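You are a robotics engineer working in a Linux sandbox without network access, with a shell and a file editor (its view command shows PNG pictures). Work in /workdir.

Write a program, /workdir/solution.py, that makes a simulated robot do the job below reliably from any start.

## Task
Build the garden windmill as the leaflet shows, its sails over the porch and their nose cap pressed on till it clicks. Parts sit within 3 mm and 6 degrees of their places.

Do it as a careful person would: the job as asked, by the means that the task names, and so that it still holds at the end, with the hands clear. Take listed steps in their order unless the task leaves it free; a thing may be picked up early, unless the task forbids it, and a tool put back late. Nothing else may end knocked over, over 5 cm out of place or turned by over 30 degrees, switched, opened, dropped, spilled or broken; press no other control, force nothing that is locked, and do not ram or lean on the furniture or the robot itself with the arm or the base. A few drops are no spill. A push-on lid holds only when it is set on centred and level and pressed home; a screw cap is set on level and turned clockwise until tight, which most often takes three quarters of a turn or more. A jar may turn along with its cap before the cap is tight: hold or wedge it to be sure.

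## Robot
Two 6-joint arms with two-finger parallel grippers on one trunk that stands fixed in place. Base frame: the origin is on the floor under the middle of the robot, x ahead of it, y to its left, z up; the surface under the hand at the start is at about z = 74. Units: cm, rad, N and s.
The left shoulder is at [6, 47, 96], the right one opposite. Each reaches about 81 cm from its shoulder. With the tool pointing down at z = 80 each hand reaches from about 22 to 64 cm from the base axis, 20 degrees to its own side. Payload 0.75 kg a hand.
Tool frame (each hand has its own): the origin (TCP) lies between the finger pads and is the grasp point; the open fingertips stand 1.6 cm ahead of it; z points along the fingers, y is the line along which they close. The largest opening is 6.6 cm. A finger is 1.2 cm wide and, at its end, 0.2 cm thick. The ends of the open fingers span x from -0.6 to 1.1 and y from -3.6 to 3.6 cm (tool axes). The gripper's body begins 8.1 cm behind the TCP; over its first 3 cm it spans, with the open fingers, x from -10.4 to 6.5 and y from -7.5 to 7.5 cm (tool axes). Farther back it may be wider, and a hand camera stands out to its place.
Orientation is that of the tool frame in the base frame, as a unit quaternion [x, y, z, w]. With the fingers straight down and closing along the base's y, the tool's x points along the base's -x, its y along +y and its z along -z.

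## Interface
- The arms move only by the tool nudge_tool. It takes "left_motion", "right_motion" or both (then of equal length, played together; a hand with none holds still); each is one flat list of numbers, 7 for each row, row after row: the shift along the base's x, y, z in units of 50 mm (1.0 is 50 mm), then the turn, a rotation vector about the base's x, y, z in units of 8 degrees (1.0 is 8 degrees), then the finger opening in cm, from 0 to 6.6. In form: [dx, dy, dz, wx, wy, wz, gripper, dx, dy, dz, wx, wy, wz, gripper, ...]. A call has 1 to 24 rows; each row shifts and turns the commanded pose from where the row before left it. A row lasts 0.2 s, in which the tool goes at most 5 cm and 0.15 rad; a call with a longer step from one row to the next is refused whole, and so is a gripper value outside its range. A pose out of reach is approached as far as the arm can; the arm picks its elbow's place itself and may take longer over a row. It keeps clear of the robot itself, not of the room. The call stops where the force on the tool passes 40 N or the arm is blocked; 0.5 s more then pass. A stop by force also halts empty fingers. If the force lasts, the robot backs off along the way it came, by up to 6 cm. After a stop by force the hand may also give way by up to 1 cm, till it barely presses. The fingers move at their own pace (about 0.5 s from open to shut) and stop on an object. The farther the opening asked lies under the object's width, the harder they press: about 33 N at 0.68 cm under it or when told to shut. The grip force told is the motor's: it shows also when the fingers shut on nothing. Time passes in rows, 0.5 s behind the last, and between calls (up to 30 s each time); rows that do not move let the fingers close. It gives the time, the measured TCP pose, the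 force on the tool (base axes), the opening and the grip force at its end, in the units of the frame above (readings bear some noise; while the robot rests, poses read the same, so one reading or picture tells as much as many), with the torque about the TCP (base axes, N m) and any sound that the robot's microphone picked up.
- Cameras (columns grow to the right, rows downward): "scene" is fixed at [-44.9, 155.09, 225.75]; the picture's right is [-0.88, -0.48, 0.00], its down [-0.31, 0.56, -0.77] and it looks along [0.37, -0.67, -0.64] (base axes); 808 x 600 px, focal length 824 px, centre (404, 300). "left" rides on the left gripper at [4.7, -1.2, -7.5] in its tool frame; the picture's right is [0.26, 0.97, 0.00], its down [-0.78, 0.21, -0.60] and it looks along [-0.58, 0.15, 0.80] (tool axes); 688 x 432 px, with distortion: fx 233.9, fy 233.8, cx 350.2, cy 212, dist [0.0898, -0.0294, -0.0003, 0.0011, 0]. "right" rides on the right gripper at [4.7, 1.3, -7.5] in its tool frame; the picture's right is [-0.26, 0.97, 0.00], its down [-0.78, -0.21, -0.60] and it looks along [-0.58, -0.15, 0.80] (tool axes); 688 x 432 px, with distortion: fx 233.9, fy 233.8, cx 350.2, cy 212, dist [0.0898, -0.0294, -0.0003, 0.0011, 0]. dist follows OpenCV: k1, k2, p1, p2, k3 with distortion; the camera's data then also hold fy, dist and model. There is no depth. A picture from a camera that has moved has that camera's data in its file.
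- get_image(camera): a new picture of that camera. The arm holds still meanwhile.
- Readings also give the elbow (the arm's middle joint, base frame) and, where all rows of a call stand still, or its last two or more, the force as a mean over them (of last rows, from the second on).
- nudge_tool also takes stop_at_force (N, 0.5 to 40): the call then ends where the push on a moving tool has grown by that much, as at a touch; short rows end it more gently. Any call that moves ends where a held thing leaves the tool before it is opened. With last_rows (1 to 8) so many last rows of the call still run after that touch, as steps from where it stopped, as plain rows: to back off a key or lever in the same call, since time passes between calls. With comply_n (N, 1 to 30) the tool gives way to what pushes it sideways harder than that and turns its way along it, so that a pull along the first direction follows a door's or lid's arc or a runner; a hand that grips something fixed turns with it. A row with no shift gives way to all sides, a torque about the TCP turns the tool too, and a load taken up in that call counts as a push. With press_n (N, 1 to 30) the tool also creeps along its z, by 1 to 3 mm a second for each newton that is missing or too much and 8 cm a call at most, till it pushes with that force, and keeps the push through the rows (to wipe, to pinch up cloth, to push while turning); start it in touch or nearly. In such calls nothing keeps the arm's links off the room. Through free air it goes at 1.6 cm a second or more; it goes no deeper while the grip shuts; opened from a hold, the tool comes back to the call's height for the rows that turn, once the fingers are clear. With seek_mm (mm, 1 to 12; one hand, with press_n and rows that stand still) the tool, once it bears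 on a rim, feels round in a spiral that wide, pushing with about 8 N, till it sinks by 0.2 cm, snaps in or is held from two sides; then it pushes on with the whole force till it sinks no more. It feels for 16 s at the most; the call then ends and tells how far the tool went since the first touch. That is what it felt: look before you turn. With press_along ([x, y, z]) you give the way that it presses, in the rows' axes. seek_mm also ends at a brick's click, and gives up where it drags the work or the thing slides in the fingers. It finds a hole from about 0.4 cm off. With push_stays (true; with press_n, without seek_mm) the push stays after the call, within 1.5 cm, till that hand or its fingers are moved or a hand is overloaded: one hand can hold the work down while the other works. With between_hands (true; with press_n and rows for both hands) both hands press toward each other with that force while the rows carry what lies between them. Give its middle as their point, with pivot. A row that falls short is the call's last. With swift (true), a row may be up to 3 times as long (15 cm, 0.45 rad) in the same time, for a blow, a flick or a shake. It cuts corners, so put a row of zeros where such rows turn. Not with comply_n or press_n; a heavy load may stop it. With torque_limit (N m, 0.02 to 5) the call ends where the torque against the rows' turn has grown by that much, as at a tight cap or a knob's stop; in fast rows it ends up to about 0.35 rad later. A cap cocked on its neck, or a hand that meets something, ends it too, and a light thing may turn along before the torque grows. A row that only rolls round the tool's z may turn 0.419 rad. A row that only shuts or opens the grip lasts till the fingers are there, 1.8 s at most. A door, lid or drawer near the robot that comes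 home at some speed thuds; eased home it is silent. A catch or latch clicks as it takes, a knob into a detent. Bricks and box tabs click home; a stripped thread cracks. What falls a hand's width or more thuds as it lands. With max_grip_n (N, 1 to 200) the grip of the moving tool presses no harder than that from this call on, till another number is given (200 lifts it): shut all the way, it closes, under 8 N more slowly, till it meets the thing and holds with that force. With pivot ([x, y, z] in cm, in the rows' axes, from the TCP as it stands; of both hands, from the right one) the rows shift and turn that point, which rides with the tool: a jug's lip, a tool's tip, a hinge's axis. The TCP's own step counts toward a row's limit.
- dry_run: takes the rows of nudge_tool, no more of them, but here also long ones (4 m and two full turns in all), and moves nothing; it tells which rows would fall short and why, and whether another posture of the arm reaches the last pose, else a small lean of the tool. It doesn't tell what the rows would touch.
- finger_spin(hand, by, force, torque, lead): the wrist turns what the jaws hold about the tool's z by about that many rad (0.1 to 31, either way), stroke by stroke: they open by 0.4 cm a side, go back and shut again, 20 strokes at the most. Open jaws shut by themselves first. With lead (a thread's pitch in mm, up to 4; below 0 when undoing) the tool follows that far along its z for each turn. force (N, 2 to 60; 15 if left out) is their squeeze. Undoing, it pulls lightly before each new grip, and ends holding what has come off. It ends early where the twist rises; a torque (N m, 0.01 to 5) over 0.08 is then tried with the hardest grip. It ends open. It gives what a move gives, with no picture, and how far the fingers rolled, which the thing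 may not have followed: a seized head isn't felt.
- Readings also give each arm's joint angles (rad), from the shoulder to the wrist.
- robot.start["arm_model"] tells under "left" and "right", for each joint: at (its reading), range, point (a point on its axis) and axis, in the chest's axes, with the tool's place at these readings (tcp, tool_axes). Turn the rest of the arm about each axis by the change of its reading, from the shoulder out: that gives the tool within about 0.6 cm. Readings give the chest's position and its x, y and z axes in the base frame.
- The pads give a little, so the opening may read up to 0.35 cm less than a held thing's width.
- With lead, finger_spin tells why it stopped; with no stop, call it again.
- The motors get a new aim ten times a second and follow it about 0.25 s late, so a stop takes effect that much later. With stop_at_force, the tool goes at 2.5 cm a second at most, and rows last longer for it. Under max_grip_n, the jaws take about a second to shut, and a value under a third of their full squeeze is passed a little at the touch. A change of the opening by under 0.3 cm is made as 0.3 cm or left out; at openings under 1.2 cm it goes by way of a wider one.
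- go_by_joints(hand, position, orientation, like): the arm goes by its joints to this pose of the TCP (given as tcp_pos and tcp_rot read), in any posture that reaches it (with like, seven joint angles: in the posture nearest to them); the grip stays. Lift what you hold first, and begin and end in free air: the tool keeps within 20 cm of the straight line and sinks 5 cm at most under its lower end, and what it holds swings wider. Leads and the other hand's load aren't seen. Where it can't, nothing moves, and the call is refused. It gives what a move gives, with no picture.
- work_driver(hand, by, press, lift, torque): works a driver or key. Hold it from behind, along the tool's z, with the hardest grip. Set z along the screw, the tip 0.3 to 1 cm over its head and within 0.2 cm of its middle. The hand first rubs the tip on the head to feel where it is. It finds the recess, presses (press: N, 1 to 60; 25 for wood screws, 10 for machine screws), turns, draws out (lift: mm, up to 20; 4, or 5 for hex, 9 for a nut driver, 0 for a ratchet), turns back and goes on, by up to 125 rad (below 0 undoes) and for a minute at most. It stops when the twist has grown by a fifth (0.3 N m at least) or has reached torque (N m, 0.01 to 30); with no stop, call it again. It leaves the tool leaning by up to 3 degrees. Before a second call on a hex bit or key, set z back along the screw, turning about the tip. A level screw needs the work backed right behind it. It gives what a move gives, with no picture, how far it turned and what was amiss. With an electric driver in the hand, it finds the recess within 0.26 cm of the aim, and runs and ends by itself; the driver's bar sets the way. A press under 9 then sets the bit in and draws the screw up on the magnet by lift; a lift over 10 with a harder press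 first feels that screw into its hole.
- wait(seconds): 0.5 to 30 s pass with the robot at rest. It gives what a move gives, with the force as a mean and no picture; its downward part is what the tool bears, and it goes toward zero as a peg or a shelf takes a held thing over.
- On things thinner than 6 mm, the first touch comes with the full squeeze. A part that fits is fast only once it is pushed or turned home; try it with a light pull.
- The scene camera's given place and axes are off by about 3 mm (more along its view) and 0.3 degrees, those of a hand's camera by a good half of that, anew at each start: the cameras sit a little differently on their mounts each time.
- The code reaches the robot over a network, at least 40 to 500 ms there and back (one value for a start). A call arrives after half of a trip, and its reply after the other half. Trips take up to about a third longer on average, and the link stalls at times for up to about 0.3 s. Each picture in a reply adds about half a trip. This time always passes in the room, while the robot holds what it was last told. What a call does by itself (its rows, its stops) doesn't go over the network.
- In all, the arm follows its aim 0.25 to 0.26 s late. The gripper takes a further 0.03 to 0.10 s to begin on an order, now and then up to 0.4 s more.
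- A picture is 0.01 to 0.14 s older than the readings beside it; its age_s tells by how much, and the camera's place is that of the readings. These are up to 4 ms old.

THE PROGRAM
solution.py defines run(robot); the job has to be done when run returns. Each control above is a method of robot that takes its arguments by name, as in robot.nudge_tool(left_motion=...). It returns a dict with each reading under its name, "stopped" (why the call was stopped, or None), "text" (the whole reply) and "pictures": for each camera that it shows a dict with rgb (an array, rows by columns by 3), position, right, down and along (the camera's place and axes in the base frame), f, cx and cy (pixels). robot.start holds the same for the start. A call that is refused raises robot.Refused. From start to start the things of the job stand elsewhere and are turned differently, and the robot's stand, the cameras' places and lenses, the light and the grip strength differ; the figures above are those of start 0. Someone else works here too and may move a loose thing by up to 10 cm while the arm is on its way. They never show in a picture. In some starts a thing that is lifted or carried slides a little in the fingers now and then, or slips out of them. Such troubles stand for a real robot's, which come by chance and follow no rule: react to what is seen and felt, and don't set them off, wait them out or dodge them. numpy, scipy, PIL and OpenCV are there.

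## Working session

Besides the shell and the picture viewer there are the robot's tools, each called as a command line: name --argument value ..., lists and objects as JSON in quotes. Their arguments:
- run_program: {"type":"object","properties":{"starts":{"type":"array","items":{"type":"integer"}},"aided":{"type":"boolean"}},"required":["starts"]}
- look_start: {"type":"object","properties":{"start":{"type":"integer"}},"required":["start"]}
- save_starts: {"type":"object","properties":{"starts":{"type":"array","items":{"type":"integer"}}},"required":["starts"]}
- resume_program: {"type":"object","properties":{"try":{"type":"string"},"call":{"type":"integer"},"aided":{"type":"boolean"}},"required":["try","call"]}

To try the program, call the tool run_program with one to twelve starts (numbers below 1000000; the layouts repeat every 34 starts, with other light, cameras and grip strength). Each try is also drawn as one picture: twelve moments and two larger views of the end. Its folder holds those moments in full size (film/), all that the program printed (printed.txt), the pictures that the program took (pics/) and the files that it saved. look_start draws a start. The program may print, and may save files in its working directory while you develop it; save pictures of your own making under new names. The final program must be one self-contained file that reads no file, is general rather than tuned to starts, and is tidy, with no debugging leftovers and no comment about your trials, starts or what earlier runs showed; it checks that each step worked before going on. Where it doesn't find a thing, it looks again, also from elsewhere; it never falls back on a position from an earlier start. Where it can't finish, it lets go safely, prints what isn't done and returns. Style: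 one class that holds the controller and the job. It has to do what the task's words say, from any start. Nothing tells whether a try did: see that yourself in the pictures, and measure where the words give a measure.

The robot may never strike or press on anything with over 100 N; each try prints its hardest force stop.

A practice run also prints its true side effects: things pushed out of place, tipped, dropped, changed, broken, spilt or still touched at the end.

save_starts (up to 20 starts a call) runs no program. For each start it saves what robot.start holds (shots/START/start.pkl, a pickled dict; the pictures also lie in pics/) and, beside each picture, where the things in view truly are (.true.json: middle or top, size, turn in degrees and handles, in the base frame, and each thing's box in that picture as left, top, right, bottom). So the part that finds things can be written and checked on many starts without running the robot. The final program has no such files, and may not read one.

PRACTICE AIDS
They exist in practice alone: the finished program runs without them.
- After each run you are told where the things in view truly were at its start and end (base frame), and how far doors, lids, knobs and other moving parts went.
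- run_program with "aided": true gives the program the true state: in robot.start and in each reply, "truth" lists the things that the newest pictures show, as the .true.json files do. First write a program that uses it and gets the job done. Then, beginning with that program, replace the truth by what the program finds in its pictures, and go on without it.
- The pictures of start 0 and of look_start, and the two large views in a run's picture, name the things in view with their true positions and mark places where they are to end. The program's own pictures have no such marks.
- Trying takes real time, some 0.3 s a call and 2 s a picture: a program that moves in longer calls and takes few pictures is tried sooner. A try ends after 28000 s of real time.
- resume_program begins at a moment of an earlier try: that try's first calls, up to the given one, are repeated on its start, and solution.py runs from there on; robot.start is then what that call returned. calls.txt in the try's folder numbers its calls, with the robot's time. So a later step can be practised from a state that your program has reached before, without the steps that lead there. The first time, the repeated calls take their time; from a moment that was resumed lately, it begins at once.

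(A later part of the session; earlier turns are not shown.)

```bash
cd /workdir && cat src/d_vision.py
```

```text
# ---------------------------------------------------------------- pictures

SIGHTS = np.array([(np.sin(lean) * np.cos(a), np.sin(lean) * np.sin(a), np.cos(lean))
                   for lean, count in ((0, 1), (22 * DEG, 8), (42 * DEG, 12), (60 * DEG, 16))
                   for a in np.arange(count) * 2 * np.pi / count])


def tones(rgb):
    """Brightness and two colour differences, scaled for finding edges."""
    r, g, b = rgb[..., 0], rgb[..., 1], rgb[..., 2]
    total = r + g + b + 60
    return np.stack([total / 520, 3.5 * (r - g) / total, 1.6 * (r + g - 2 * b) / total], -1)


def plain_tones(rgb):
    """Like tones, but blur mixes these evenly, so that edges stay where they are."""
    return (rgb / np.float32(255)) ** 1.4 @ np.array([(1, 3, 1.5), (1, -3, 1.5), (1, 0, -3)], np.float32)


def project(view, points):
    return points[..., :2] / np.maximum(points[..., 2:], 1e-3) * view.f + view.centre


def rays_of(view, pixels):
    return np.c_[(pixels - view.centre) / view.f, np.ones(len(pixels))]


def on_level(view, pixels, height):
    """Where the rays through these pixels meet a level plane."""
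    rays, eye = rays_of(view, pixels) @ view.pose[:3, :3].T, place_of(view.pose)
    return eye + rays * ((height - eye[Z]) / np.minimum(rays[:, Z], -1e-3))[:, None]


def table_outline(views):
    """Half-planes (a, b, c) of the table top: a x + b y + c is below zero on it."""
    grid = np.stack(np.meshgrid(np.arange(10.0, 84), np.arange(-69.0, 70), [TABLE]), -1)[:, :, 0]
    wood, seen = 0, 0.01
    for view in views:
        pixels = project(view, apply(inv(view.pose), grid))
        wood, seen = wood + lookup(np.sqrt(view.wood) * view.free, pixels), seen + lookup(view.free, pixels)
    top = cv2.morphologyEx((wood / seen > 0.5).astype(np.uint8), cv2.MORPH_OPEN, np.ones((5, 5)))
    patches = cv2.connectedComponents(cv2.morphologyEx(top, cv2.MORPH_CLOSE, np.ones((7, 7))))[1] * top
    return ConvexHull(grid[patches == np.bincount(patches[top > 0]).argmax()][:, :2]).equations


def ahead(points):
    """Whether points lie where the table roughly is."""
    return (points[..., X] > 19) & (points[..., X] < 88) & (np.abs(points[..., Y]) < 68)


def lookup(image, pixels):
    flat = np.clip(pixels, -9, 9999).astype(np.float32).reshape(len(pixels), -1, 2)
    return cv2.remap(image, flat, None, cv2.INTER_LINEAR).reshape(pixels.shape[:-1] + image.shape[2:])


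def blank_out(view, mask, corners, margin):
    """Strikes a convex solid, given in the camera's axes, from a mask."""
    front, back = corners[corners[:, Z] >= 0.3], corners[corners[:, Z] < 0.3][:, None]
    if len(front):
        cut = back + (front - back) * ((0.3 - back[..., Z]) / (front[:, Z] - back[..., Z]))[..., None]
        hull = cv2.convexHull(project(view, np.vstack([front, cut.reshape(-1, 3)])).round().astype(np.int32))
        cv2.fillConvexPoly(mask, hull, 0)
        cv2.polylines(mask, [hull], True, 0, 2 * margin + 1)


def camera_pose(picture):
    pose = move(*picture["position"])
    pose[:3, :3] = Rotation.from_matrix(np.array([picture[k] for k in ("right", "down", "along")]).T).as_matrix()
    return pose


def develop(picture):
    """A picture without lens distortion, with its tones and its light as judged by the table top."""
    f, centre = picture["f"], np.array([picture["cx"], picture["cy"]])
    lens, ideal = (np.array([[f, 0, centre[0]], [0, fy, centre[1]], [0, 0, 1]]) for fy in (picture.get("fy", f), f))
    inner = np.pad(np.ones(np.subtract(picture["rgb"].shape[:2], 8), np.uint8), 4)
    rgb, free = (cv2.undistort(image, lens, np.array(picture.get("dist", np.zeros(5))), None, ideal)
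                 for image in (np.asarray(picture["rgb"], np.uint8), inner))
    view = Bag(rgb=rgb, f=f, centre=centre, pose=camera_pose(picture), free=free * inner, light=np.ones(3),
               tone=tones(cv2.GaussianBlur(rgb.astype(np.float32), (0, 0), 0.6)),
               plain=cv2.GaussianBlur(plain_tones(rgb), (0, 0), 0.6))
    pixels = np.argwhere(free[::8, ::8])[:, ::-1] * 8
    wood = rgb[pixels[:, 1], pixels[:, 0]].astype(float)
    wood = wood[ahead(on_level(view, pixels, TABLE)) & (wood[:, 0] > 90) & (wood[:, 1] > 1.1 * wood[:, 2])]
    if len(wood) > 30:
        view.light = np.percentile(wood, 55, axis=0) / PAINTS["table"]
    view.wood = likeness(view, view.tone, np.array(PAINTS["table"]), np.float32(1))
    return view


def cast(bodies, rays):
    """Depth, paint, normal and body number where each ray first meets a (solids, pose) of the list."""
    hit = Bag(depth=np.full(len(rays), np.inf), paint=np.zeros((len(rays), 3)) + PAINTS["table"],
              normal=np.zeros((len(rays), 3)), body=np.full(len(rays), -1))
    for number, (solids, pose) in enumerate(bodies):
        eye, along = place_of(inv(pose)), rays @ pose[:3, :3] + 1e-12
        a, b = (solids.low - eye) / along, (solids.high - eye) / along
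        near = np.flatnonzero(np.minimum(a, b).max(1).clip(0) < np.minimum(np.maximum(a, b).min(1), hit.depth))
        if not len(near):
            continue
        slope = solids.planes[:, :3] @ along[near].T + 1e-12
        reach = -(solids.planes[:, :3] @ eye + solids.planes[:, 3])[:, None] / slope
        entries = np.where(slope < 0, reach, -np.inf)
        entry = np.maximum.reduceat(entries, solids.first)
        leave = np.minimum.reduceat(np.where(slope > 0, reach, np.inf), solids.first)
        entry[(entry >= leave) | (entry <= 0)] = np.inf
        solid, depth = entry.argmin(0), entry.min(0)
        face = ((entries == depth) & (solids.owner[:, None] == solid)).argmax(0)
        first = depth < hit.depth[near]
        near = near[first]
        hit.depth[near], hit.paint[near], hit.body[near] = depth[first], solids.paints[solid[first]], number
        hit.normal[near] = solids.planes[face[first], :3] @ pose[:3, :3].T
    return hit


def shaded(hit, up):
    """The colours of a cast under light from above, and how much each surface faces that light."""
    facing = np.where(hit.body < 0, 1, np.clip(hit.normal @ up, -0.2, 1))
    lit = np.maximum(facing, facing * (2 - facing))
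    return hit.paint * (SIDE_LIGHT + (1 - SIDE_LIGHT) * lit[:, None]), facing


def likeness(view, seen, colours, facing):
    """From 0 to 1: how well the tones seen agree with these colours in the picture's light."""
    due = tones(np.minimum(colours * view.light, 255)).astype(np.float32)
    slack = (0.32 - 0.14 * facing).astype(np.float32)
    miss = (np.log((seen[..., 0] + 1e-3) / due[..., 0]) / slack) ** 2
    miss += ((seen[..., 1] - due[..., 1]) / (0.06 + 0.25 * np.abs(due[..., 1] - 0.24))) ** 2
    miss += ((seen[..., 2] - due[..., 2]) / (0.07 + 0.15 * np.abs(due[..., 2] - 0.47))) ** 2
    return 1 / (1 + 0.25 * miss) ** 2


def gloss_likeness(view, seen, colours, facing):
    """Like likeness, for paint, whose tops may be pale with glare."""
    glare = 85 * (facing > 0.9)[..., None]
    return np.maximum(likeness(view, seen, colours, facing), 0.6 * likeness(view, seen, colours + glare, facing))


def templates(thing, rest):
    """For each line of sight, points on and around a thing that rests so.

    A row holds the point, the thing's colour there or next to it, how much that surface faces the light,
    whether the point is on the thing, and whether it bears the key paint.
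    """
    key = rest.round(2).tobytes()
    if key not in thing.templates:
        corners, rows, random = apply(rest, thing.corners), [], np.random.default_rng(0)
        middle = (corners.min(0) + corners.max(0)) / 2
        for sight in SIGHTS:
            eye = move(*(middle + (30 + thing.radius) * sight)) @ spin(Z, np.arctan2(sight[Y], sight[X]))
            eye = eye @ spin(Y, np.arccos(sight[Z]) + np.pi)
            flat = project(Bag(f=1, centre=0), apply(inv(eye), corners))
            step = np.sqrt(np.ptp(flat, axis=0).prod()) / 36
            halo = round(0.012 / step) + 1
            grid = np.stack(np.meshgrid(*(np.arange(low - 2 * halo * step, high + 2 * halo * step, step)
                                          for low, high in zip(flat.min(0), flat.max(0))), [1.0]), -1)
            hit = cast([(thing, inv(eye) @ rest)], grid.reshape(-1, 3))
            away, nearest = distance_transform_edt(hit.body.reshape(grid.shape[:2]) < 0, return_indices=True)
            away, nearest = away.ravel(), np.ravel_multi_index(nearest, away.shape).ravel()
            used = np.flatnonzero((away == 0) | ((away > halo) & (away <= 2 * halo)))
            colours, facing = shaded(hit, eye[Z, :3])
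            _, group, sizes = np.unique(hit.paint[used] @ (1, 1e3, 1e6) + 0.5 * (facing[used] > 0.5),
                                        return_inverse=True, return_counts=True)
            share = np.cumsum(sizes[np.sort(group)] ** -0.5)
            order = np.lexsort((random.random(len(used)), group))
            drawn = used[order[np.searchsorted(share, (np.arange(120) + 0.5) / 120 * share[-1])]]
            source = nearest[drawn]
            rows.append(np.c_[apply(eye, grid.reshape(-1, 3)[drawn] * hit.depth[source, None]), colours[source],
                              facing[source], away[drawn] == 0, (hit.paint[drawn] == PAINTS[thing.key]).all(1)])
        thing.templates[key] = np.array(rows, np.float32)
    return thing.templates[key]


def match(view, template, spots, stride=1):
    """How much a picture speaks for a thing at each (x, y, yaw); what it doesn't show counts nothing."""
    poses = inv(view.pose) @ standing(spots)
    toward_eye = -np.einsum("nij,ni->nj", poses[:, :3, :3], place_of(poses)) - template[0, :, :3].mean(0)
    rows = template[(toward_eye @ SIGHTS.T).argmax(1), ::stride]
    pixels = project(view, apply(poses.astype(np.float32), rows[..., :3]))
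    like = gloss_likeness(view, lookup(view.tone, pixels), rows[..., 3:6], rows[..., 6])
    ground = lookup(view.ground, pixels)
    vote = 0.6 * (like - ground - 0.02) / (like + ground + 0.02) + 0.4 * (like - ground)
    return (np.where(rows[..., 7] > 0, vote, -np.maximum(vote, 0)) * lookup(view.unclaimed, pixels)).mean(1)


def search(views, thing, rest, random, allowed):
    """The likeliest poses of a thing on the table by its colours, each with the pictures that show it best."""
    template = templates(thing, rest)
    marks = template[template[..., 8] > 0]
    typical = marks[marks[:, 6].argsort()[[len(marks) // 3, len(marks) * 5 // 6]]]
    seeds, scores = [np.zeros((0, 3))], [np.zeros(0)]
    for view in views:
        like = np.maximum(*(gloss_likeness(view, view.tone[::2, ::2], mark[3:6], mark[6]) for mark in typical))
        like = (like - view.ground[::2, ::2]) * view.unclaimed[::2, ::2]
        pixels = np.argwhere(like > 0.1)[:, ::-1] * 2
        pixels = pixels[allowed(on_level(view, pixels, TABLE))]
        if not len(pixels):
            continue
        _, cell, crowd = np.unique(pixels // 24 @ (1, 99), return_inverse=True, return_counts=True)
        chance = like[pixels[:, 1] // 2, pixels[:, 0] // 2].astype(float) ** 2 / np.sqrt(crowd[cell])
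        count = min(8 * len(pixels), 800 + 3000 // len(views))
        pixels = pixels[random.choice(len(pixels), count, p=chance / chance.sum())]
        mark, yaw = marks[random.integers(len(marks), size=count), None, :3], random.uniform(-np.pi, np.pi, count)
        places = on_level(view, pixels, TABLE + mark[:, 0, Z]) - apply(spin(Z, yaw), mark)[:, 0]
        seeds.append(np.c_[places[:, :2], yaw])
        scores.append(match(view, template, seeds[-1], 3))
    seeds = np.vstack(seeds)[np.argsort(-np.concatenate(scores))]
    spread = np.array([0.5 + 0.15 * thing.radius, 0.5 + 0.15 * thing.radius, 0.12 + 1 / thing.radius])
    while len(seeds):
        near = length(seeds[:, :2] - seeds[0, :2]) < 2 + 0.6 * thing.radius
        spots, seeds = seeds[near][:6], seeds[~near]
        pose = standing(spots[0])
        shown = np.array([lookup(view.unclaimed, project(view, apply(inv(view.pose) @ pose, template[0, :, :3]))).mean()
                          for view in views])
        nearest = np.argsort(-shown / [length(place_of(view.pose) - place_of(pose)) for view in views])[:3]
        for scale in (1, 0.8, 0.6, 0.4, 0.3, 0.2, 0.12, 0.07):
            tries = np.repeat(spots[:max(1, round(6 * scale))], 20, axis=0)
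            tries[1:] += random.normal(size=tries[1:].shape) * spread * scale
            tries = np.vstack([tries, spots[0] + np.outer(np.arange(1, 8), (0, 0, np.pi / 4))])
            score = sum(match(views[k], template, tries) for k in nearest) / (shown[nearest].sum() + 0.3)
            spots = tries[np.argsort(-score)]
        yield Bag(score=score.max(), pose=standing(spots[0]) @ rest, views=[views[k] for k in nearest if shown[k] > 0.25])


def visible_edges(view, bodies):
    """The edges of the first body that should show, with the change of tone due across each."""
    thing, pose = bodies[0]
    points, tangents = apply(pose, thing.points), thing.tangents @ pose[:3, :3].T
    flat = points[:, :2] / np.maximum(points[:, 2:], 1e-3)
    along = tangents[:, :2] - flat * tangents[:, 2:]
    span = length(along) * 0.16 * view.f / np.maximum(points[:, Z], 1e-3)
    span *= (points[:, Z] > 2) & (lookup(view.free, project(view, points)) > 0)
    pitch = max(2.5, span.sum() / 900)
    used = np.flatnonzero(np.diff(np.cumsum(span) // pitch, prepend=0))
    used = used[cast(bodies, np.c_[flat[used], np.ones(len(used))]).depth > 0.998 * points[used, Z] - 0.03]
    points, flat, along = points[used], flat[used], unit(along[used])
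    normals = np.c_[-along[:, 1], along[:, 0]]
    beside = np.vstack([flat + pixels / view.f * normals for pixels in (-1.5, -0.05, 0.05, 1.5)])
    hit = cast(bodies, np.c_[beside, np.ones(len(beside))])
    due = np.split(tones(np.minimum(shaded(hit, view.pose[Z, :3])[0] * view.light, 270)), 4)
    paint, normal, body = (np.split(values, 4) for values in (hit.paint, hit.normal, hit.body))
    step = (due[3] + due[2] - due[1] - due[0]) / 2
    smooth = (paint[1] == paint[2]).all(1) & ((normal[1] * normal[2]).sum(1) > 0.85)
    shows = (((due[3] - due[0]) * (due[2] - due[1])).sum(1) > 0.005) & ~smooth
    points, normals = points[shows], normals[shows]
    slope = np.c_[normals, -(normals * flat[shows]).sum(1)] * view.f / points[:, 2:] @ pose[:3, :3]
    return Bag(pixels=project(view, points), normals=normals, step=step[shows], level=(due[1] + due[2])[shows, 0] / 2,
               outer=np.minimum(body[1], body[2])[shows] < 0, points=apply(inv(pose), points),
               shadowed=np.interp(length(points), (13, 20), (0.7, 0.2)), motion=np.c_[slope, np.cross(apply(inv(pose), points), slope)])


def changes_across(image, edges, reach):
    """The pixels at each half step across each edge, and how much the image changes there."""
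    line = edges.pixels[:, None] + np.arange(-reach - 1, reach + 1.1, 0.5)[:, None] * edges.normals[:, None]
    along = edges.normals[:, None, ::-1] * (1, -1)
    profile = sum(lookup(image, line + side * along) for side in (-0.7, 0.7)) / 2
    return line[:, 2:-2], profile[:, 4:] - profile[:, :-4]


def edge_strength(view, edges, reach):
    """From 0 to 1 at each half pixel across each edge: how much the picture shows that edge there."""
    line, change = changes_across(view.tone, edges, reach)
    change[..., 0] *= np.clip(edges.level[:, None] / (lookup(view.tone, line)[..., 0] + 1e-3), 1, 2)
    size, hue = length(change), edges.step[:, None, 1:]
    agreement = np.clip((change * unit(edges.step)[:, None]).sum(-1) / (size + 1e-6), 0, 1) ** 2
    by_hue = np.clip(((change[..., 1:] * hue).sum(-1) + 0.01) / (0.4 * np.square(hue).sum(-1) + 0.01), 0, 1)
    size *= np.maximum(np.maximum(agreement, by_hue * edges.shadowed[:, None]), 0.15 * edges.outer[:, None])
    size *= lookup(view.free, line)
    return size ** 2 / (size ** 2 + (0.04 + 0.18 * length(edges.step))[:, None] ** 2)


def rough_fit(view, edges, spread, random):
    """The twist, drawn from this covariance, that lays most edges on edges of the picture."""
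    root = np.linalg.cholesky(spread + 1e-12 * np.eye(6))
    motion = edges.motion @ root
    scatter = np.percentile(length(motion), 80)
    reach = int(min(3.5 * scatter + 2, 36))
    some = slice(None, None, len(motion) // 130 + 1)
    strength = edge_strength(view, Bag(**{key: value[some] for key, value in vars(edges).items()}), reach)
    best, scale, rows = np.zeros((1, 6)), 1.3, np.arange(len(strength))
    while scale * scatter > 0.4:
        blurred = cv2.GaussianBlur(strength, (0, 1), max(0.6 * scale * scatter, 0.5))
        tries = np.vstack([best, best[random.integers(len(best), size=400)] + scale * random.normal(size=(400, 6))])
        columns = np.clip(np.rint(2 * (tries @ motion[some].T + reach)), 0, 4 * reach).astype(int)
        score = blurred[rows, columns].mean(1) * np.exp(-0.006 * np.square(tries).sum(1))
        best, scale = tries[np.argsort(-score)[:6]], 0.6 * scale
    return root @ best[0]


def fine_fit(view, edges, spread, drift):
    """Robust least squares on the edges near by, for a body that has gone `drift` from its prior.

    Gives the further twist, what the picture alone tells of it, and the share of edges found.
    The seventh unknown is how far bright surfaces bleed over dark ones.
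    """
    strength, size = edge_strength(view, edges, 3), length(changes_across(view.plain, edges, 3)[1])
    a, b, c = size[:, :-2], size[:, 1:-1], size[:, 2:]
    peak = (b > a) & (b >= c)
    offsets = np.arange(-2.5, 2.6, 0.5) + 0.25 * (c - a) / np.maximum(2 * b - a - c, 1e-6) * peak
    motion = np.c_[edges.motion, np.tanh(2 * edges.step[:, 0])]
    prior = np.zeros((7, 7))
    prior[:6, :6], prior[6, 6] = inv(spread + 1e-10 * np.eye(6)), 1 / 0.15 ** 2
    step, rows = np.zeros(7), np.arange(len(motion))
    for width in (2.0, 1.4, 1.0, 0.8, 0.8):
        weights = peak * strength[:, 1:-1] / (1 + ((offsets - (motion @ step)[:, None]) / width) ** 2) ** 2
        chosen = weights.argmax(1)
        weighted = motion.T * weights[rows, chosen] * 1.5
        information, pull = weighted @ motion, weighted @ offsets[rows, chosen]
        step = np.linalg.solve(information + prior, pull - prior[:, :6] @ drift)
    seen, due = weights.max(1), np.minimum(np.square(edges.step).sum(1) / 0.05, 1)
    share = information[:6, 6] / (information[6, 6] + prior[6, 6])
    return Bag(step=step[:6], information=information[:6, :6] - np.outer(share, information[6, :6]),
               pull=pull[:6] - share * pull[6], weights=seen, quality=seen.sum() / np.maximum(seen, due).sum(),
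               pixels=edges.pixels + offsets[rows, chosen, None] * edges.normals)


def fit_body(view, bodies, spread, random):
    """Fits the first body to the picture; None if too little of it shows."""
    (thing, pose), drift = bodies[0], np.zeros(6)
    edges = visible_edges(view, bodies)
    for turn in range(5):
        if len(edges.pixels) < 10:
            return None
        if turn == 0 and np.einsum("ij,jk,ik->i", edges.motion, spread, edges.motion).mean() > 1:
            step = rough_fit(view, edges, spread, random)
        else:
            fit = fine_fit(view, edges, spread, drift)
            step = fit.step
            if turn == 4 or np.abs(edges.motion @ step).max() < 1.2:
                fit.pull, fit.step, fit.edges = fit.pull + fit.information @ drift, drift + step, edges
                return fit
        drift = drift + step
        edges = visible_edges(view, [(thing, pose @ twist(drift))] + bodies[1:])


def support(fit):
    """How much of a picture's edges a fit accounts for; an edge claimed twice counts once."""
    crowd = np.exp(-np.square(fit.pixels[:, None] - fit.pixels).sum(-1) / 8) @ fit.weights
    return (fit.weights ** 2 / (crowd + 1e-6)).sum()


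def mismatches(view, scenes, region):
    """How badly each of several scenes, drawn over a part of the picture, agrees with it."""
    outside = np.ones_like(view.free)
    blank_out(view, outside, region, 3)
    x, y, width, height = cv2.boundingRect((view.free > outside).astype(np.uint8))
    if width * height < 30:
        return np.zeros(len(scenes))
    stride = int(np.sqrt(width * height) / 110) + 1
    window = np.s_[y:y + height:stride, x:x + width:stride]
    used, seen = (view.free > outside)[window], view.tone[window]
    rays, misses = rays_of(view, np.mgrid[window][::-1].reshape(2, -1).T), []
    for bodies in scenes:
        colours = shaded(cast(bodies, rays), view.pose[Z, :3])[0].reshape(seen.shape) * view.light
        miss = np.square(seen - tones(cv2.GaussianBlur(np.minimum(colours, 255), (0, 0), 1.0 / stride))).sum(-1)
        misses.append(stride ** 2 * (miss / (miss + 0.3))[used].sum())
    return np.array(misses)
```

```bash
cd /workdir && cat src/e_belief.py
```

```text
# ---------------------------------------------------------------- the job

def seat_on(base, pose, rim, lead=np.eye(4), yields=False, play=(0.025, 0.025, 0.015, 0.002, 0.002, 0.012)):
    """A part's place on another.

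    The part comes in against the z of `lead`, which are axes on it, and may first touch `rim` short of its place.
    A base that yields tips under a light push. `play` is how loosely the part sits.
    """
    return Bag(on=base, pose=pose, rim=rim, lead=lead, yields=yields, play=play)


def spot_at(pose):
    return seat_on(None, pose, 0.1, play=(0.3, 0.3, 0.02, 0.002, 0.002, 0.05))


STOREYS = ["large", "medium", "small"]
SAILS = ["cream", "red"]
FIXTURES = ["rack", "block", "leaflet"]
FITTINGS = ["porch", "finial"] + RAILINGS
STEPS = ["porch", "deck"] + RAILINGS + STOREYS + ["floor", "shaft", "roof", "cream", "red", "nose", "finial"]
SEATS = dict(
    porch=seat_on("foot", move(0, -5.775, 1.42), 0.5, play=(0.05, 0.05, 0.015, 0.002, 0.002, 0.025)),
    deck=seat_on("foot", move(z=5.8), 1.4), large=seat_on("deck", move(z=1.8), 1.4),
    medium=seat_on("large", move(z=4.4), 1.4), small=seat_on("medium", move(z=4.2), 1.4),
    floor=seat_on("small", move(z=4.0), 1.4),
    shaft=seat_on("floor", move(0, 2.85, 2.6) @ spin(X, np.pi / 2), 0.8, move(0, -0.8, 3.5) @ spin(X, -np.pi / 2),
                  play=(0.05, 0.05, 0.02, 0.006, 0.01, 0.015)),
    roof=seat_on("floor", move(z=1.8), 1.6, play=(0.06, 0.06, 0.02, 0.003, 0.003, 0.012)),
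    cream=seat_on("shaft", move(z=7.6), 3.3, yields=True, play=(0.03, 0.03, 0.08, 0.03, 0.03, 0.03)),
    red=seat_on("shaft", upright(0, 0, 8.8, np.pi / 2), 2.1, yields=True, play=(0.03, 0.03, 0.08, 0.03, 0.03, 0.04)),
    finial=seat_on("roof", move(0, -0.1, 3.0), 1.1, play=(0.05, 0.05, 0.03, 0.03, 0.03, 0.03)),
    nose=seat_on("shaft", move(z=10.0), 0.9, yields=True, play=(0.03, 0.03, 0.05, 0.02, 0.02, 0.02)),
    **{name: seat_on("deck", spin(Z, k * np.pi / 4) @ move(0, -7.7, 0.8), 0.77, yields=True,
                     play=(0.025, 0.025, 0.015, 0.02, 0.002, 0.008)) for k, name in enumerate(RAILINGS)})
HOLDERS = dict(
    shaft=seat_on("block", move(z=0.6), 2.6, play=(0.05, 0.05, 0.02, 0.01, 0.01, 0.02)),
    finial=seat_on("block", move(0, -5.5, 0.9), 1.1, play=(0.05, 0.05, 0.03, 0.03, 0.03, 0.03)),
    **{name: seat_on("rack", place, 0.7, play=(0.05, 0.03, 0.02, 0.01, 0.005, 0.01))
       for name, place in zip(RAILINGS, RACK_PLACES)})
LOOKALIKES = dict(foot=4, deck=2, porch=2, floor=2, roof=2, large=2, medium=2, small=2)
SEARCH_ORDER = ["red", "leaflet", "deck", "rack", "cream", "floor", *STOREYS, "roof", "block", "porch", "finial", "nose"]
OUTLOOKS = ((30, 13, -15, -5), (40, 13, -15, 4), (50, 14, -18, 17), (52, 38, -15, 15), (42, 42, -15, 3), (30, 42, -15, -5))
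YARD = solid_set([(lathe(12, (21, 0), (21, 9)), "slab")], 50)
SCRAPE = np.array([1, 1, 8])
DRAG = 8.0
PATIENCE = 8
SURE = 0.47
DETOUR = 2.0
STAND_OFF = 3.5
LIFT = 3.5
SLIP = (0.3, 0.03, 0.3, 0.03, 0.15, 0.02)
NUDGE = (0.5, 0.5, 0.02, 0.002, 0.002, 0.12)
JOLT = (0.4, 0.4, 0.3, 0.08, 0.08, 0.1)

ARM_DOUBTS = dict(base=(0.35, 0.35, 0.35, 0.007, 0.007, 0.007), offsets=(0.015, 0.015, 0.015, 0.045, 0.04, 0.045),
                  mount=(0.17, 0.17, 0.35, 0.003, 0.003, 0.003), sway=(0.025, 0.025, 0.025, 0.002, 0.002, 0.002))
ON_TABLE = (1.5, 1.5, 0.02, 0.002, 0.002, 0.2)


class Windmill:
    """The controller and the job."""

    def __init__(self, robot):
        self.robot = robot
        self.random = np.random.default_rng(0)
        self.parts, self.arms, self.reversible, self.outline = {}, {}, {}, None
        self.unsure, self.failures, self.sited, self.snapped = [], [], False, False
        names = [(hand, kind) for hand in HANDS for kind in ARM_DOUBTS] + ["foot"] + STEPS + FIXTURES
        self.slots = {name: slice(6 * k, 6 * k + 6) for k, name in enumerate(names)}
        self.doubt = np.zeros((6 * len(names), 6 * len(names)))
        for hand in HANDS:
            joints = np.delete(robot.start["arm_model"][hand]["at"], 2) * JOINT_SIGNS[hand]
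            mount = inv(SHOULDERS[hand] @ joint_frames(joints)[-1]) @ camera_pose(robot.start["pictures"][hand])
            self.arms[hand] = Bag(base=SHOULDERS[hand], offsets=np.zeros(6), mount=mount, sway=np.eye(4),
                                  told_mount=mount, joints=joints, aim=joints, in_step=False, parked=False,
                                  opening=WIDEST, width=WIDEST, load=None, grip=None, origin=None, push=np.zeros(6))
        self.doubt_arms()

    # ------------------------------------------------------------ what is believed to be where

    def doubt_arms(self):
        for hand in HANDS:
            for kind, spread in ARM_DOUBTS.items():
                self.tie((hand, kind), np.diag(np.square(spread)))

    def tie(self, name, noise, source=None):
        """Makes the error of a state that of `source`, a linear map of all errors, plus noise."""
        slot = self.slots[name]
        source = np.zeros((6, len(self.doubt))) if source is None else source
        shared = source @ self.doubt
        self.doubt[slot], self.doubt[:, slot] = shared, shared.T
        self.doubt[slot, slot] = shared @ source.T + noise

    def loosen(self, name, spread, axes=np.eye(4)):
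        """Allows that a part, with what rests on it, has moved by about this much, in axes given from its own."""
        root = np.zeros((len(self.doubt), 6))
        for other in self.pile(name):
            root[self.slots[other]] = adjoint(inv(self.pose_of(other)) @ self.pose_of(name) @ axes) * spread
        self.doubt += root @ root.T

    def pile(self, name):
        """A part and all that rests on it."""
        return [name] + [top for other, part in self.parts.items() if part.on == name for top in self.pile(other)]

    def pass_to(self, name, hand):
        """Takes a part to ride with this hand from now on, or with none."""
        part, pose, motion = self.parts[name], self.pose_of(name), self.part_motion(name)
        self.arms[hand or part.hand].load = hand and name
        if hand:
            pose, motion = inv(self.camera(hand)) @ pose, motion - self.hand_motion(hand, pose)
            part.on = part.seat = None
        part.pose, part.hand = pose, hand
        self.tie(name, 0, motion)

    def enter(self, name, pose, spread, on=None, axes=np.eye(4)):
        """Takes a part to be at this pose, resting on another part or else on the table."""
        source = adjoint(inv(pose) @ self.pose_of(on)) @ self.part_motion(on) if on else None
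        self.parts[name] = Bag(model=MODELS[name], pose=pose, hand=None, on=on, seat=None)
        self.tie(name, 0, source)
        self.loosen(name, spread, axes)

    def set_down(self, name, pose, spread):
        """Takes a part to rest at about this pose, on the table or on or against a pair of sails that lies there."""
        corners = apply(pose, MODELS[name].corners)
        sole = corners[corners[:, Z] < corners[:, Z].min() + 0.05]
        on, level, heights = None, 0, np.array([0.39, 0.6, 1.2])
        for sails in self.parts.keys() & SAILS if name in ("finial", "nose") else ():
            probes = np.r_[sole.mean(0)[:2], TABLE - 0.1] + np.outer(heights, UP)
            away = distance_to(MODELS[sails].bulk, apply(inv(self.pose_of(sails)), probes))
            if away.min() < 1.5:
                on, level = sails, max(level, *heights * (away < 0.05))
        self.enter(name, shifted(pose, (TABLE + level - sole[:, Z].min()) * UP),
                   (spread, spread, 0.2 if on else 0.02, 0.002, 0.002, 0.08), axes=inv(pose) @ move(*sole.mean(0)))
        self.parts[name].on = on

    def chain(self, name):
        """A part and those that bear it, as far as they sit in seats."""
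        return [name] + (self.chain(self.parts[name].on) if self.parts[name].seat else [])

    def seat(self, name, seat, spread=None):
        """Takes a part to sit in a seat, as loosely as that lets it."""
        self.enter(name, self.seat_pose(seat), spread or seat.play, seat.on, seat.lead)
        self.parts[name].seat = seat if seat.on else None

    def mounted(self, name):
        return name in self.parts and self.parts[name].seat is SEATS.get(name, False)

    def settle(self):
        """Takes the parts of the mill to have sunk back into their seats after a touch."""
        for name in self.pile("foot")[1:]:
            if self.parts[name].seat:
                self.seat(name, self.parts[name].seat)

    def seat_pose(self, seat):
        return self.pose_of(seat.on) @ seat.pose if seat.on else seat.pose

    def entry(self, seat):
        """Axes at the end of a part's way into a seat; z points back along that way."""
        return self.seat_pose(seat) @ seat.lead

    def off_seat(self, name, seat):
        """The twist by which a part lies off a seat, in the axes of its entry."""
        return untwist(inv(self.entry(seat)) @ self.pose_of(name) @ seat.lead)

    def entered(self, name, seat):
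        """Whether a part is at least part of the way into a seat."""
        off = self.off_seat(name, seat)
        return length(off[:2]) < 0.5 and length(off[3:]) < 0.2 and -0.5 < off[Z] < seat.rim + 0.4

    def upset_of(self, name):
        """The part at the bottom of those that bear this one, and how it may have been disturbed."""
        base = self.chain(name)[-1]
        level = inv(self.pose_of(base)) @ move(*place_of(self.pose_of(base)))
        return {base: (JOLT if self.parts[base].on else NUDGE, level)}

    def set_joints(self, hand, joints):
        """Notes a new posture; the part of the arm's error that depends on posture fades with the change."""
        arm, slot = self.arms[hand], self.slots[hand, "sway"]
        kept = np.exp(-length(joints - arm.joints) / 0.6)
        arm.joints, arm.sway = joints, twist(kept * untwist(arm.sway))
        self.tie((hand, "sway"), (1 - kept ** 2) * np.diag(np.square(ARM_DOUBTS["sway"])),
                 kept * np.eye(len(self.doubt))[slot])

    def tool(self, hand, joints=None):
        arm = self.arms[hand]
        return arm.base @ joint_frames((arm.joints if joints is None else joints) + arm.offsets)[-1] @ arm.sway

    def camera(self, hand, joints=None):
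        return self.tool(hand, joints) @ self.arms[hand].mount

    def joints_for(self, hand, tool):
        arm = self.arms[hand]
        return solve_joints(inv(arm.base) @ tool @ inv(arm.sway)) - arm.offsets

    def pose_of(self, name):
        """A part's pose in the base frame; that of a held part is kept from the hand's camera."""
        part = self.parts[name]
        return self.camera(part.hand) @ part.pose if part.hand else part.pose

    def hand_motion(self, hand, pose):
        """How all errors move a pose that rides with the hand's camera, in that pose's axes."""
        arm, motion, into = self.arms[hand], np.zeros((6, len(self.doubt))), inv(pose)
        for kind, axes in (("base", arm.base), ("sway", self.tool(hand)), ("mount", self.camera(hand))):
            motion[:, self.slots[hand, kind]] = adjoint(into @ axes)
        motion[:, self.slots[hand, "offsets"]] = joint_motion(arm.joints + arm.offsets, inv(arm.base) @ pose)
        return motion

    def part_motion(self, name):
        """How all errors move a part, in its own axes."""
        hand = self.parts[name].hand
        motion = self.hand_motion(hand, self.pose_of(name)) if hand else np.zeros((6, len(self.doubt)))
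        motion[:, self.slots[name]] = np.eye(6)
        return motion

    def correct(self, motion, information, pull):
        """The Kalman update for evidence about the twist that `motion` maps the errors to."""
        shared = self.doubt @ motion.T
        gain = shared @ inv(np.eye(len(motion)) + information @ motion @ shared)
        self.doubt -= gain @ information @ shared.T
        self.doubt = (self.doubt + self.doubt.T) / 2
        steps = (gain @ pull).reshape(-1, 6)
        for name, step, change in zip(self.slots, steps, twist(steps)):
            if name in self.parts:
                self.parts[name].pose = self.parts[name].pose @ change
            elif isinstance(name, tuple):
                arm, kind = vars(self.arms[name[0]]), name[1]
                arm[kind] = arm[kind] + step if kind == "offsets" else arm[kind] @ change

    # ------------------------------------------------------------ seeing

    def snap(self, hand):
        """A new picture from a hand's camera, with the fingers masked."""
        arm = self.arms[hand]
        view = develop(self.robot.get_image(camera=hand)["pictures"][hand])
        self.set_joints(hand, solve_joints(inv(SHOULDERS[hand]) @ view.pose @ inv(arm.told_mount)))
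        view.hand, view.joints, view.pose, view.whole = hand, arm.joints, self.camera(hand), view.free.copy()
        view.jaws, arm.view = self.jaws(view.pose), view
        for corners in (FINGER, KNUCKLE):
            for jaw in np.split(jaw_points(corners, arm.width), 2):
                blank_out(view, view.free, apply(inv(arm.mount), jaw), 5)
        return view

    def jaws(self, camera):
        """All four fingers as bodies, in a camera's axes."""
        return [(JAW, inv(camera) @ self.tool(hand) @ np.diag([1, side, 1, 1]) @ move(y=arm.width / 2))
                for hand, arm in self.arms.items() for side in (1, -1)]

    def recall(self, view):
        """Puts the belief about an arm into the posture in which it took this picture."""
        self.set_joints(view.hand, view.joints)
        view.pose = self.camera(view.hand)

    def scene(self, view, thing, pose, but=None):
        """A thing at this pose and, behind it in the list, the parts that may overlap it in the picture."""
        into = inv(view.pose)
        bodies = [(thing, into @ pose)]
        bodies += [(part.model, into @ self.pose_of(name)) for name, part in self.parts.items() if name != but]
        bodies += view.jaws
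        boxes = [project(view, apply(at, solids.corners)) for solids, at in bodies]
        return [body for body, corners in zip(bodies, boxes)
                if (corners.min(0) <= boxes[0].max(0)).all() and (corners.max(0) >= boxes[0].min(0)).all()]

    def scene_of(self, view, name):
        return self.scene(view, MODELS[name], self.pose_of(name), name)

    def observe(self, view, name, guess=None, upset=None):
        """Fits a part to a picture and, if it is found there, learns from it. Gives the fit or None.

        An upset is a spread and axes by which the part may have moved; it counts if the picture clearly says so.
        """
        view.pose, pose = self.camera(view.hand), self.pose_of(name)
        if self.parts[name].hand == view.hand:
            view = Bag(**{**vars(view), "free": view.whole})
        motion = self.part_motion(name) - self.hand_motion(view.hand, pose)
        noise = self.fit_noise(view, self.parts[name].model, pose)
        spread, bodies = motion @ self.doubt @ motion.T + noise, self.scene_of(view, name)
        if guess is None:
            fit = fit_body(view, bodies, spread, self.random)
        else:
            fit = fit_body(view, [(self.parts[name].model, guess)], 100 * noise, self.random)
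            fit.pull += fit.information @ untwist(inv(pose) @ view.pose @ guess)
        moved, first = 0, fit
        for scale in (0.3, 1, 1) if upset else ():
            root = adjoint(upset[1]) * upset[0] * scale
            other = fit_body(view, bodies, spread + root @ root.T, self.random)
            if other and other.quality > 0.32 and (not fit or support(other) > 1.25 * support(fit) + 2):
                fit, moved = other, scale
        if moved:
            self.trace("upset", name, moved, fit.step, support(fit), first and support(first))
            self.loosen(name, np.multiply(upset[0], moved), upset[1])
        if fit:
            fit.found = fit.quality > 0.25
            if fit.found:
                damping = inv(np.eye(6) + fit.information @ noise)
                self.correct(motion, damping @ fit.information, damping @ fit.pull)
        return fit

    def look(self, hand, **upsets):
        """Takes a picture and learns from every part in it, the largest first and those that may have moved last."""
        view, ranks = self.snap(hand), {}
        for name, part in self.parts.items():
            points = apply(inv(view.pose) @ self.pose_of(name), part.model.bulk.points)
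            pixels = project(view, points)
            pixels = pixels[lookup(view.whole if part.hand else view.free, pixels) > 0]
            if len(pixels) > 2 and name != "leaflet" and length(points).min() < 45:
                ranks[name] = bool(upsets.keys() & self.chain(name)), name not in upsets, -length(np.ptp(pixels, axis=0))
        view.fits = {name: self.observe(view, name, upset=upsets.get(name)) for name in sorted(ranks, key=ranks.get)}
        view.found = [name for name, fit in view.fits.items() if fit and fit.found]
        return view

    def pin(self, motion, off, spread):
        """Learns that a twist, believed to be `off`, is in fact nil within this spread."""
        information = np.diag(np.power(spread, -2.0))
        self.correct(motion, information, -information @ off)

    @staticmethod
    def fit_noise(view, thing, pose):
        """The error that a fit keeps however many edges it has, from blur and flaws of the model."""
        sight = place_of(inv(pose) @ view.pose) - thing.middle
        across = 0.004 + 0.1 * length(sight) / view.f
        noise = np.diag(np.repeat([across ** 2, (0.001 + 0.7 * across / thing.radius) ** 2], 3))
        noise[:3, :3] += np.outer(sight, sight) * (0.7 * across / thing.radius) ** 2
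        return adjoint(move(*thing.middle)) @ noise @ adjoint(move(*thing.middle)).T

    def mark_claimed(self, views, under=()):
        """Marks what known parts account for; those named as `under` count as ground to stand on."""
        for view in views:
            view.pose, view.unclaimed, view.ground = self.camera(view.hand, view.joints), view.free.copy(), view.wood.copy()
            for name, part in self.parts.items():
                mask = np.ones_like(view.free) if name in under else view.unclaimed
                for corners, _ in part.model.bulk.shapes:
                    blank_out(view, mask, apply(inv(view.pose) @ self.pose_of(name), corners), 1)
                for paint in np.unique(part.model.paints, axis=0) if name in under else ():
                    like = likeness(view, view.tone[mask == 0], paint, np.float32(1))
                    view.ground[mask == 0] = np.maximum(view.ground[mask == 0], like)

    def on_table(self, points, margin=-2.0):
        if self.outline is None:
            return ahead(points)
        return (points[..., :2] @ self.outline[:, :2].T + self.outline[:, 2]).max(-1) < -margin

    def locate(self, views, thing, allowed, rests=(np.eye(4),), slack=1.5):
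        """The best place for a thing by colours and edges, or None if there is no good one."""
        best = None
        for rest in rests:
            for rank, found in enumerate(search(views, thing, rest, self.random, allowed)):
                if rank >= (4 if best and best.merit > SURE else 10):
                    break
                root = adjoint(inv(rest)) * (0.3, 0.3, 0.15, 0.01, 0.01, 0.02 + 0.2 / thing.radius) * slack
                fits = [fit_body(view, self.scene(view, thing, found.pose), root @ root.T, self.random)
                        for view in found.views if found.score > 0.01]
                found.fits, found.rest = [fit for fit in fits if fit], rest
                if found.fits:
                    counts = np.array([len(fit.weights) for fit in found.fits])
                    found.quality = counts @ [fit.quality for fit in found.fits] / (20 + counts.sum())
                    found.merit = found.quality + 0.5 * found.score
                    self.trace("cand", thing.key, place_of(found.pose)[:2], yaw_of(found.pose) / DEG, found.score, found.quality, rest[Z, Z])
                    if found.merit > (best.merit if best else 0.27):
                        best = found
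        if best:
            step = max(best.fits, key=lambda fit: fit.quality * fit.weights.sum()).step
            best.pose = standing(stance_of(best.pose @ twist(step) @ inv(best.rest))) @ best.rest
        return best

    def learn_from(self, views, names):
        for view in views:
            self.recall(view)
            for name in names:
                self.observe(view, name)

    def face_right_way(self, views, name):
        """Turns the belief about a nearly symmetric part the way the colours say, and notes if they leave doubt."""
        turns = LOOKALIKES[name]
        ways, misses = spin(Z, np.arange(turns) * 2 * np.pi / (turns * MODELS[name].turns)), 0
        for view in views:
            view.pose = self.camera(view.hand, view.joints)
            (thing, pose), *others = self.scene_of(view, name)
            misses += mismatches(view, [[(thing, pose @ way)] + others for way in ways], apply(pose, thing.corners))
        self.relabel(name, ways[misses.argmin()])
        self.reversible[name] = np.diff(np.sort(misses))[0] < 40
        self.trace("facing", name, misses - misses.min())

    def relabel(self, name, turn):
        """Gives a part new axes, as where a turn leaves it the same."""
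        self.parts[name].pose = self.parts[name].pose @ turn
        self.tie(name, 0, adjoint(inv(turn)) @ np.eye(len(self.doubt))[self.slots[name]])

    def anchor_cameras(self, views):
        """Finds the foot with each hand's camera, which sets the arms' geometry roughly right."""
        self.mark_claimed(views)
        sightings = []
        for hand in HANDS:
            finds = [self.locate([view], MODELS["foot"], ahead, slack=3) for view in views if view.hand == hand]
            found = max(filter(None, finds), key=lambda found: found.merit * len(found.fits[0].weights) ** 0.3)
            sightings.append((found.views[0], inv(found.views[0].pose) @ found.pose))
        pose = sightings[0][0].pose @ sightings[0][1]
        for _ in range(2):
            self.doubt_arms()
            self.enter("foot", standing(stance_of(pose)), np.multiply(ON_TABLE, (4, 4, 1, 1, 1, 1)))
            for view, seen in sightings:
                self.recall(view)
                quarters = round((yaw_of(pose) - yaw_of(view.pose @ seen)) / (np.pi / 2))
                self.observe(view, "foot", seen @ spin(Z, quarters * np.pi / 2))
            self.learn_from(views, ["foot"])
            pose = self.pose_of("foot")
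        self.mark_claimed(views)
        self.outline = table_outline(views)

    def discover(self, views, name, allowed):
        """Looks for a thing in the pictures and enters it anew, with whatever sits on it."""
        seats = {other: seat for other, seat in HOLDERS.items() if seat.on == name and other != "finial"}
        known = dict(self.parts)
        if name in known:
            seats = {other: known[other].seat for other in self.pile(name)[1:] if self.chain(other)[-1] == name}
        self.parts = {other: part for other, part in known.items() if other not in (name, *seats)}
        self.mark_claimed(views, under=SAILS if name in ("finial", "nose") else ())
        found = self.locate(views, laden(name, seats), allowed, [np.eye(4), *TOPPLED.get(name, [])],
                            6 if name == "leaflet" else 1.5)
        self.parts = known
        if found:
            self.set_down(name, found.pose, 3 if name == "leaflet" else 0.3)
            if name in LOOKALIKES and not seats:
                self.face_right_way(found.views, name)
            for other, seat in seats.items():
                self.seat(other, seat)
            self.learn_from(found.views, [name, *seats])
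        return found

    def trace(self, *what):
        pass
```

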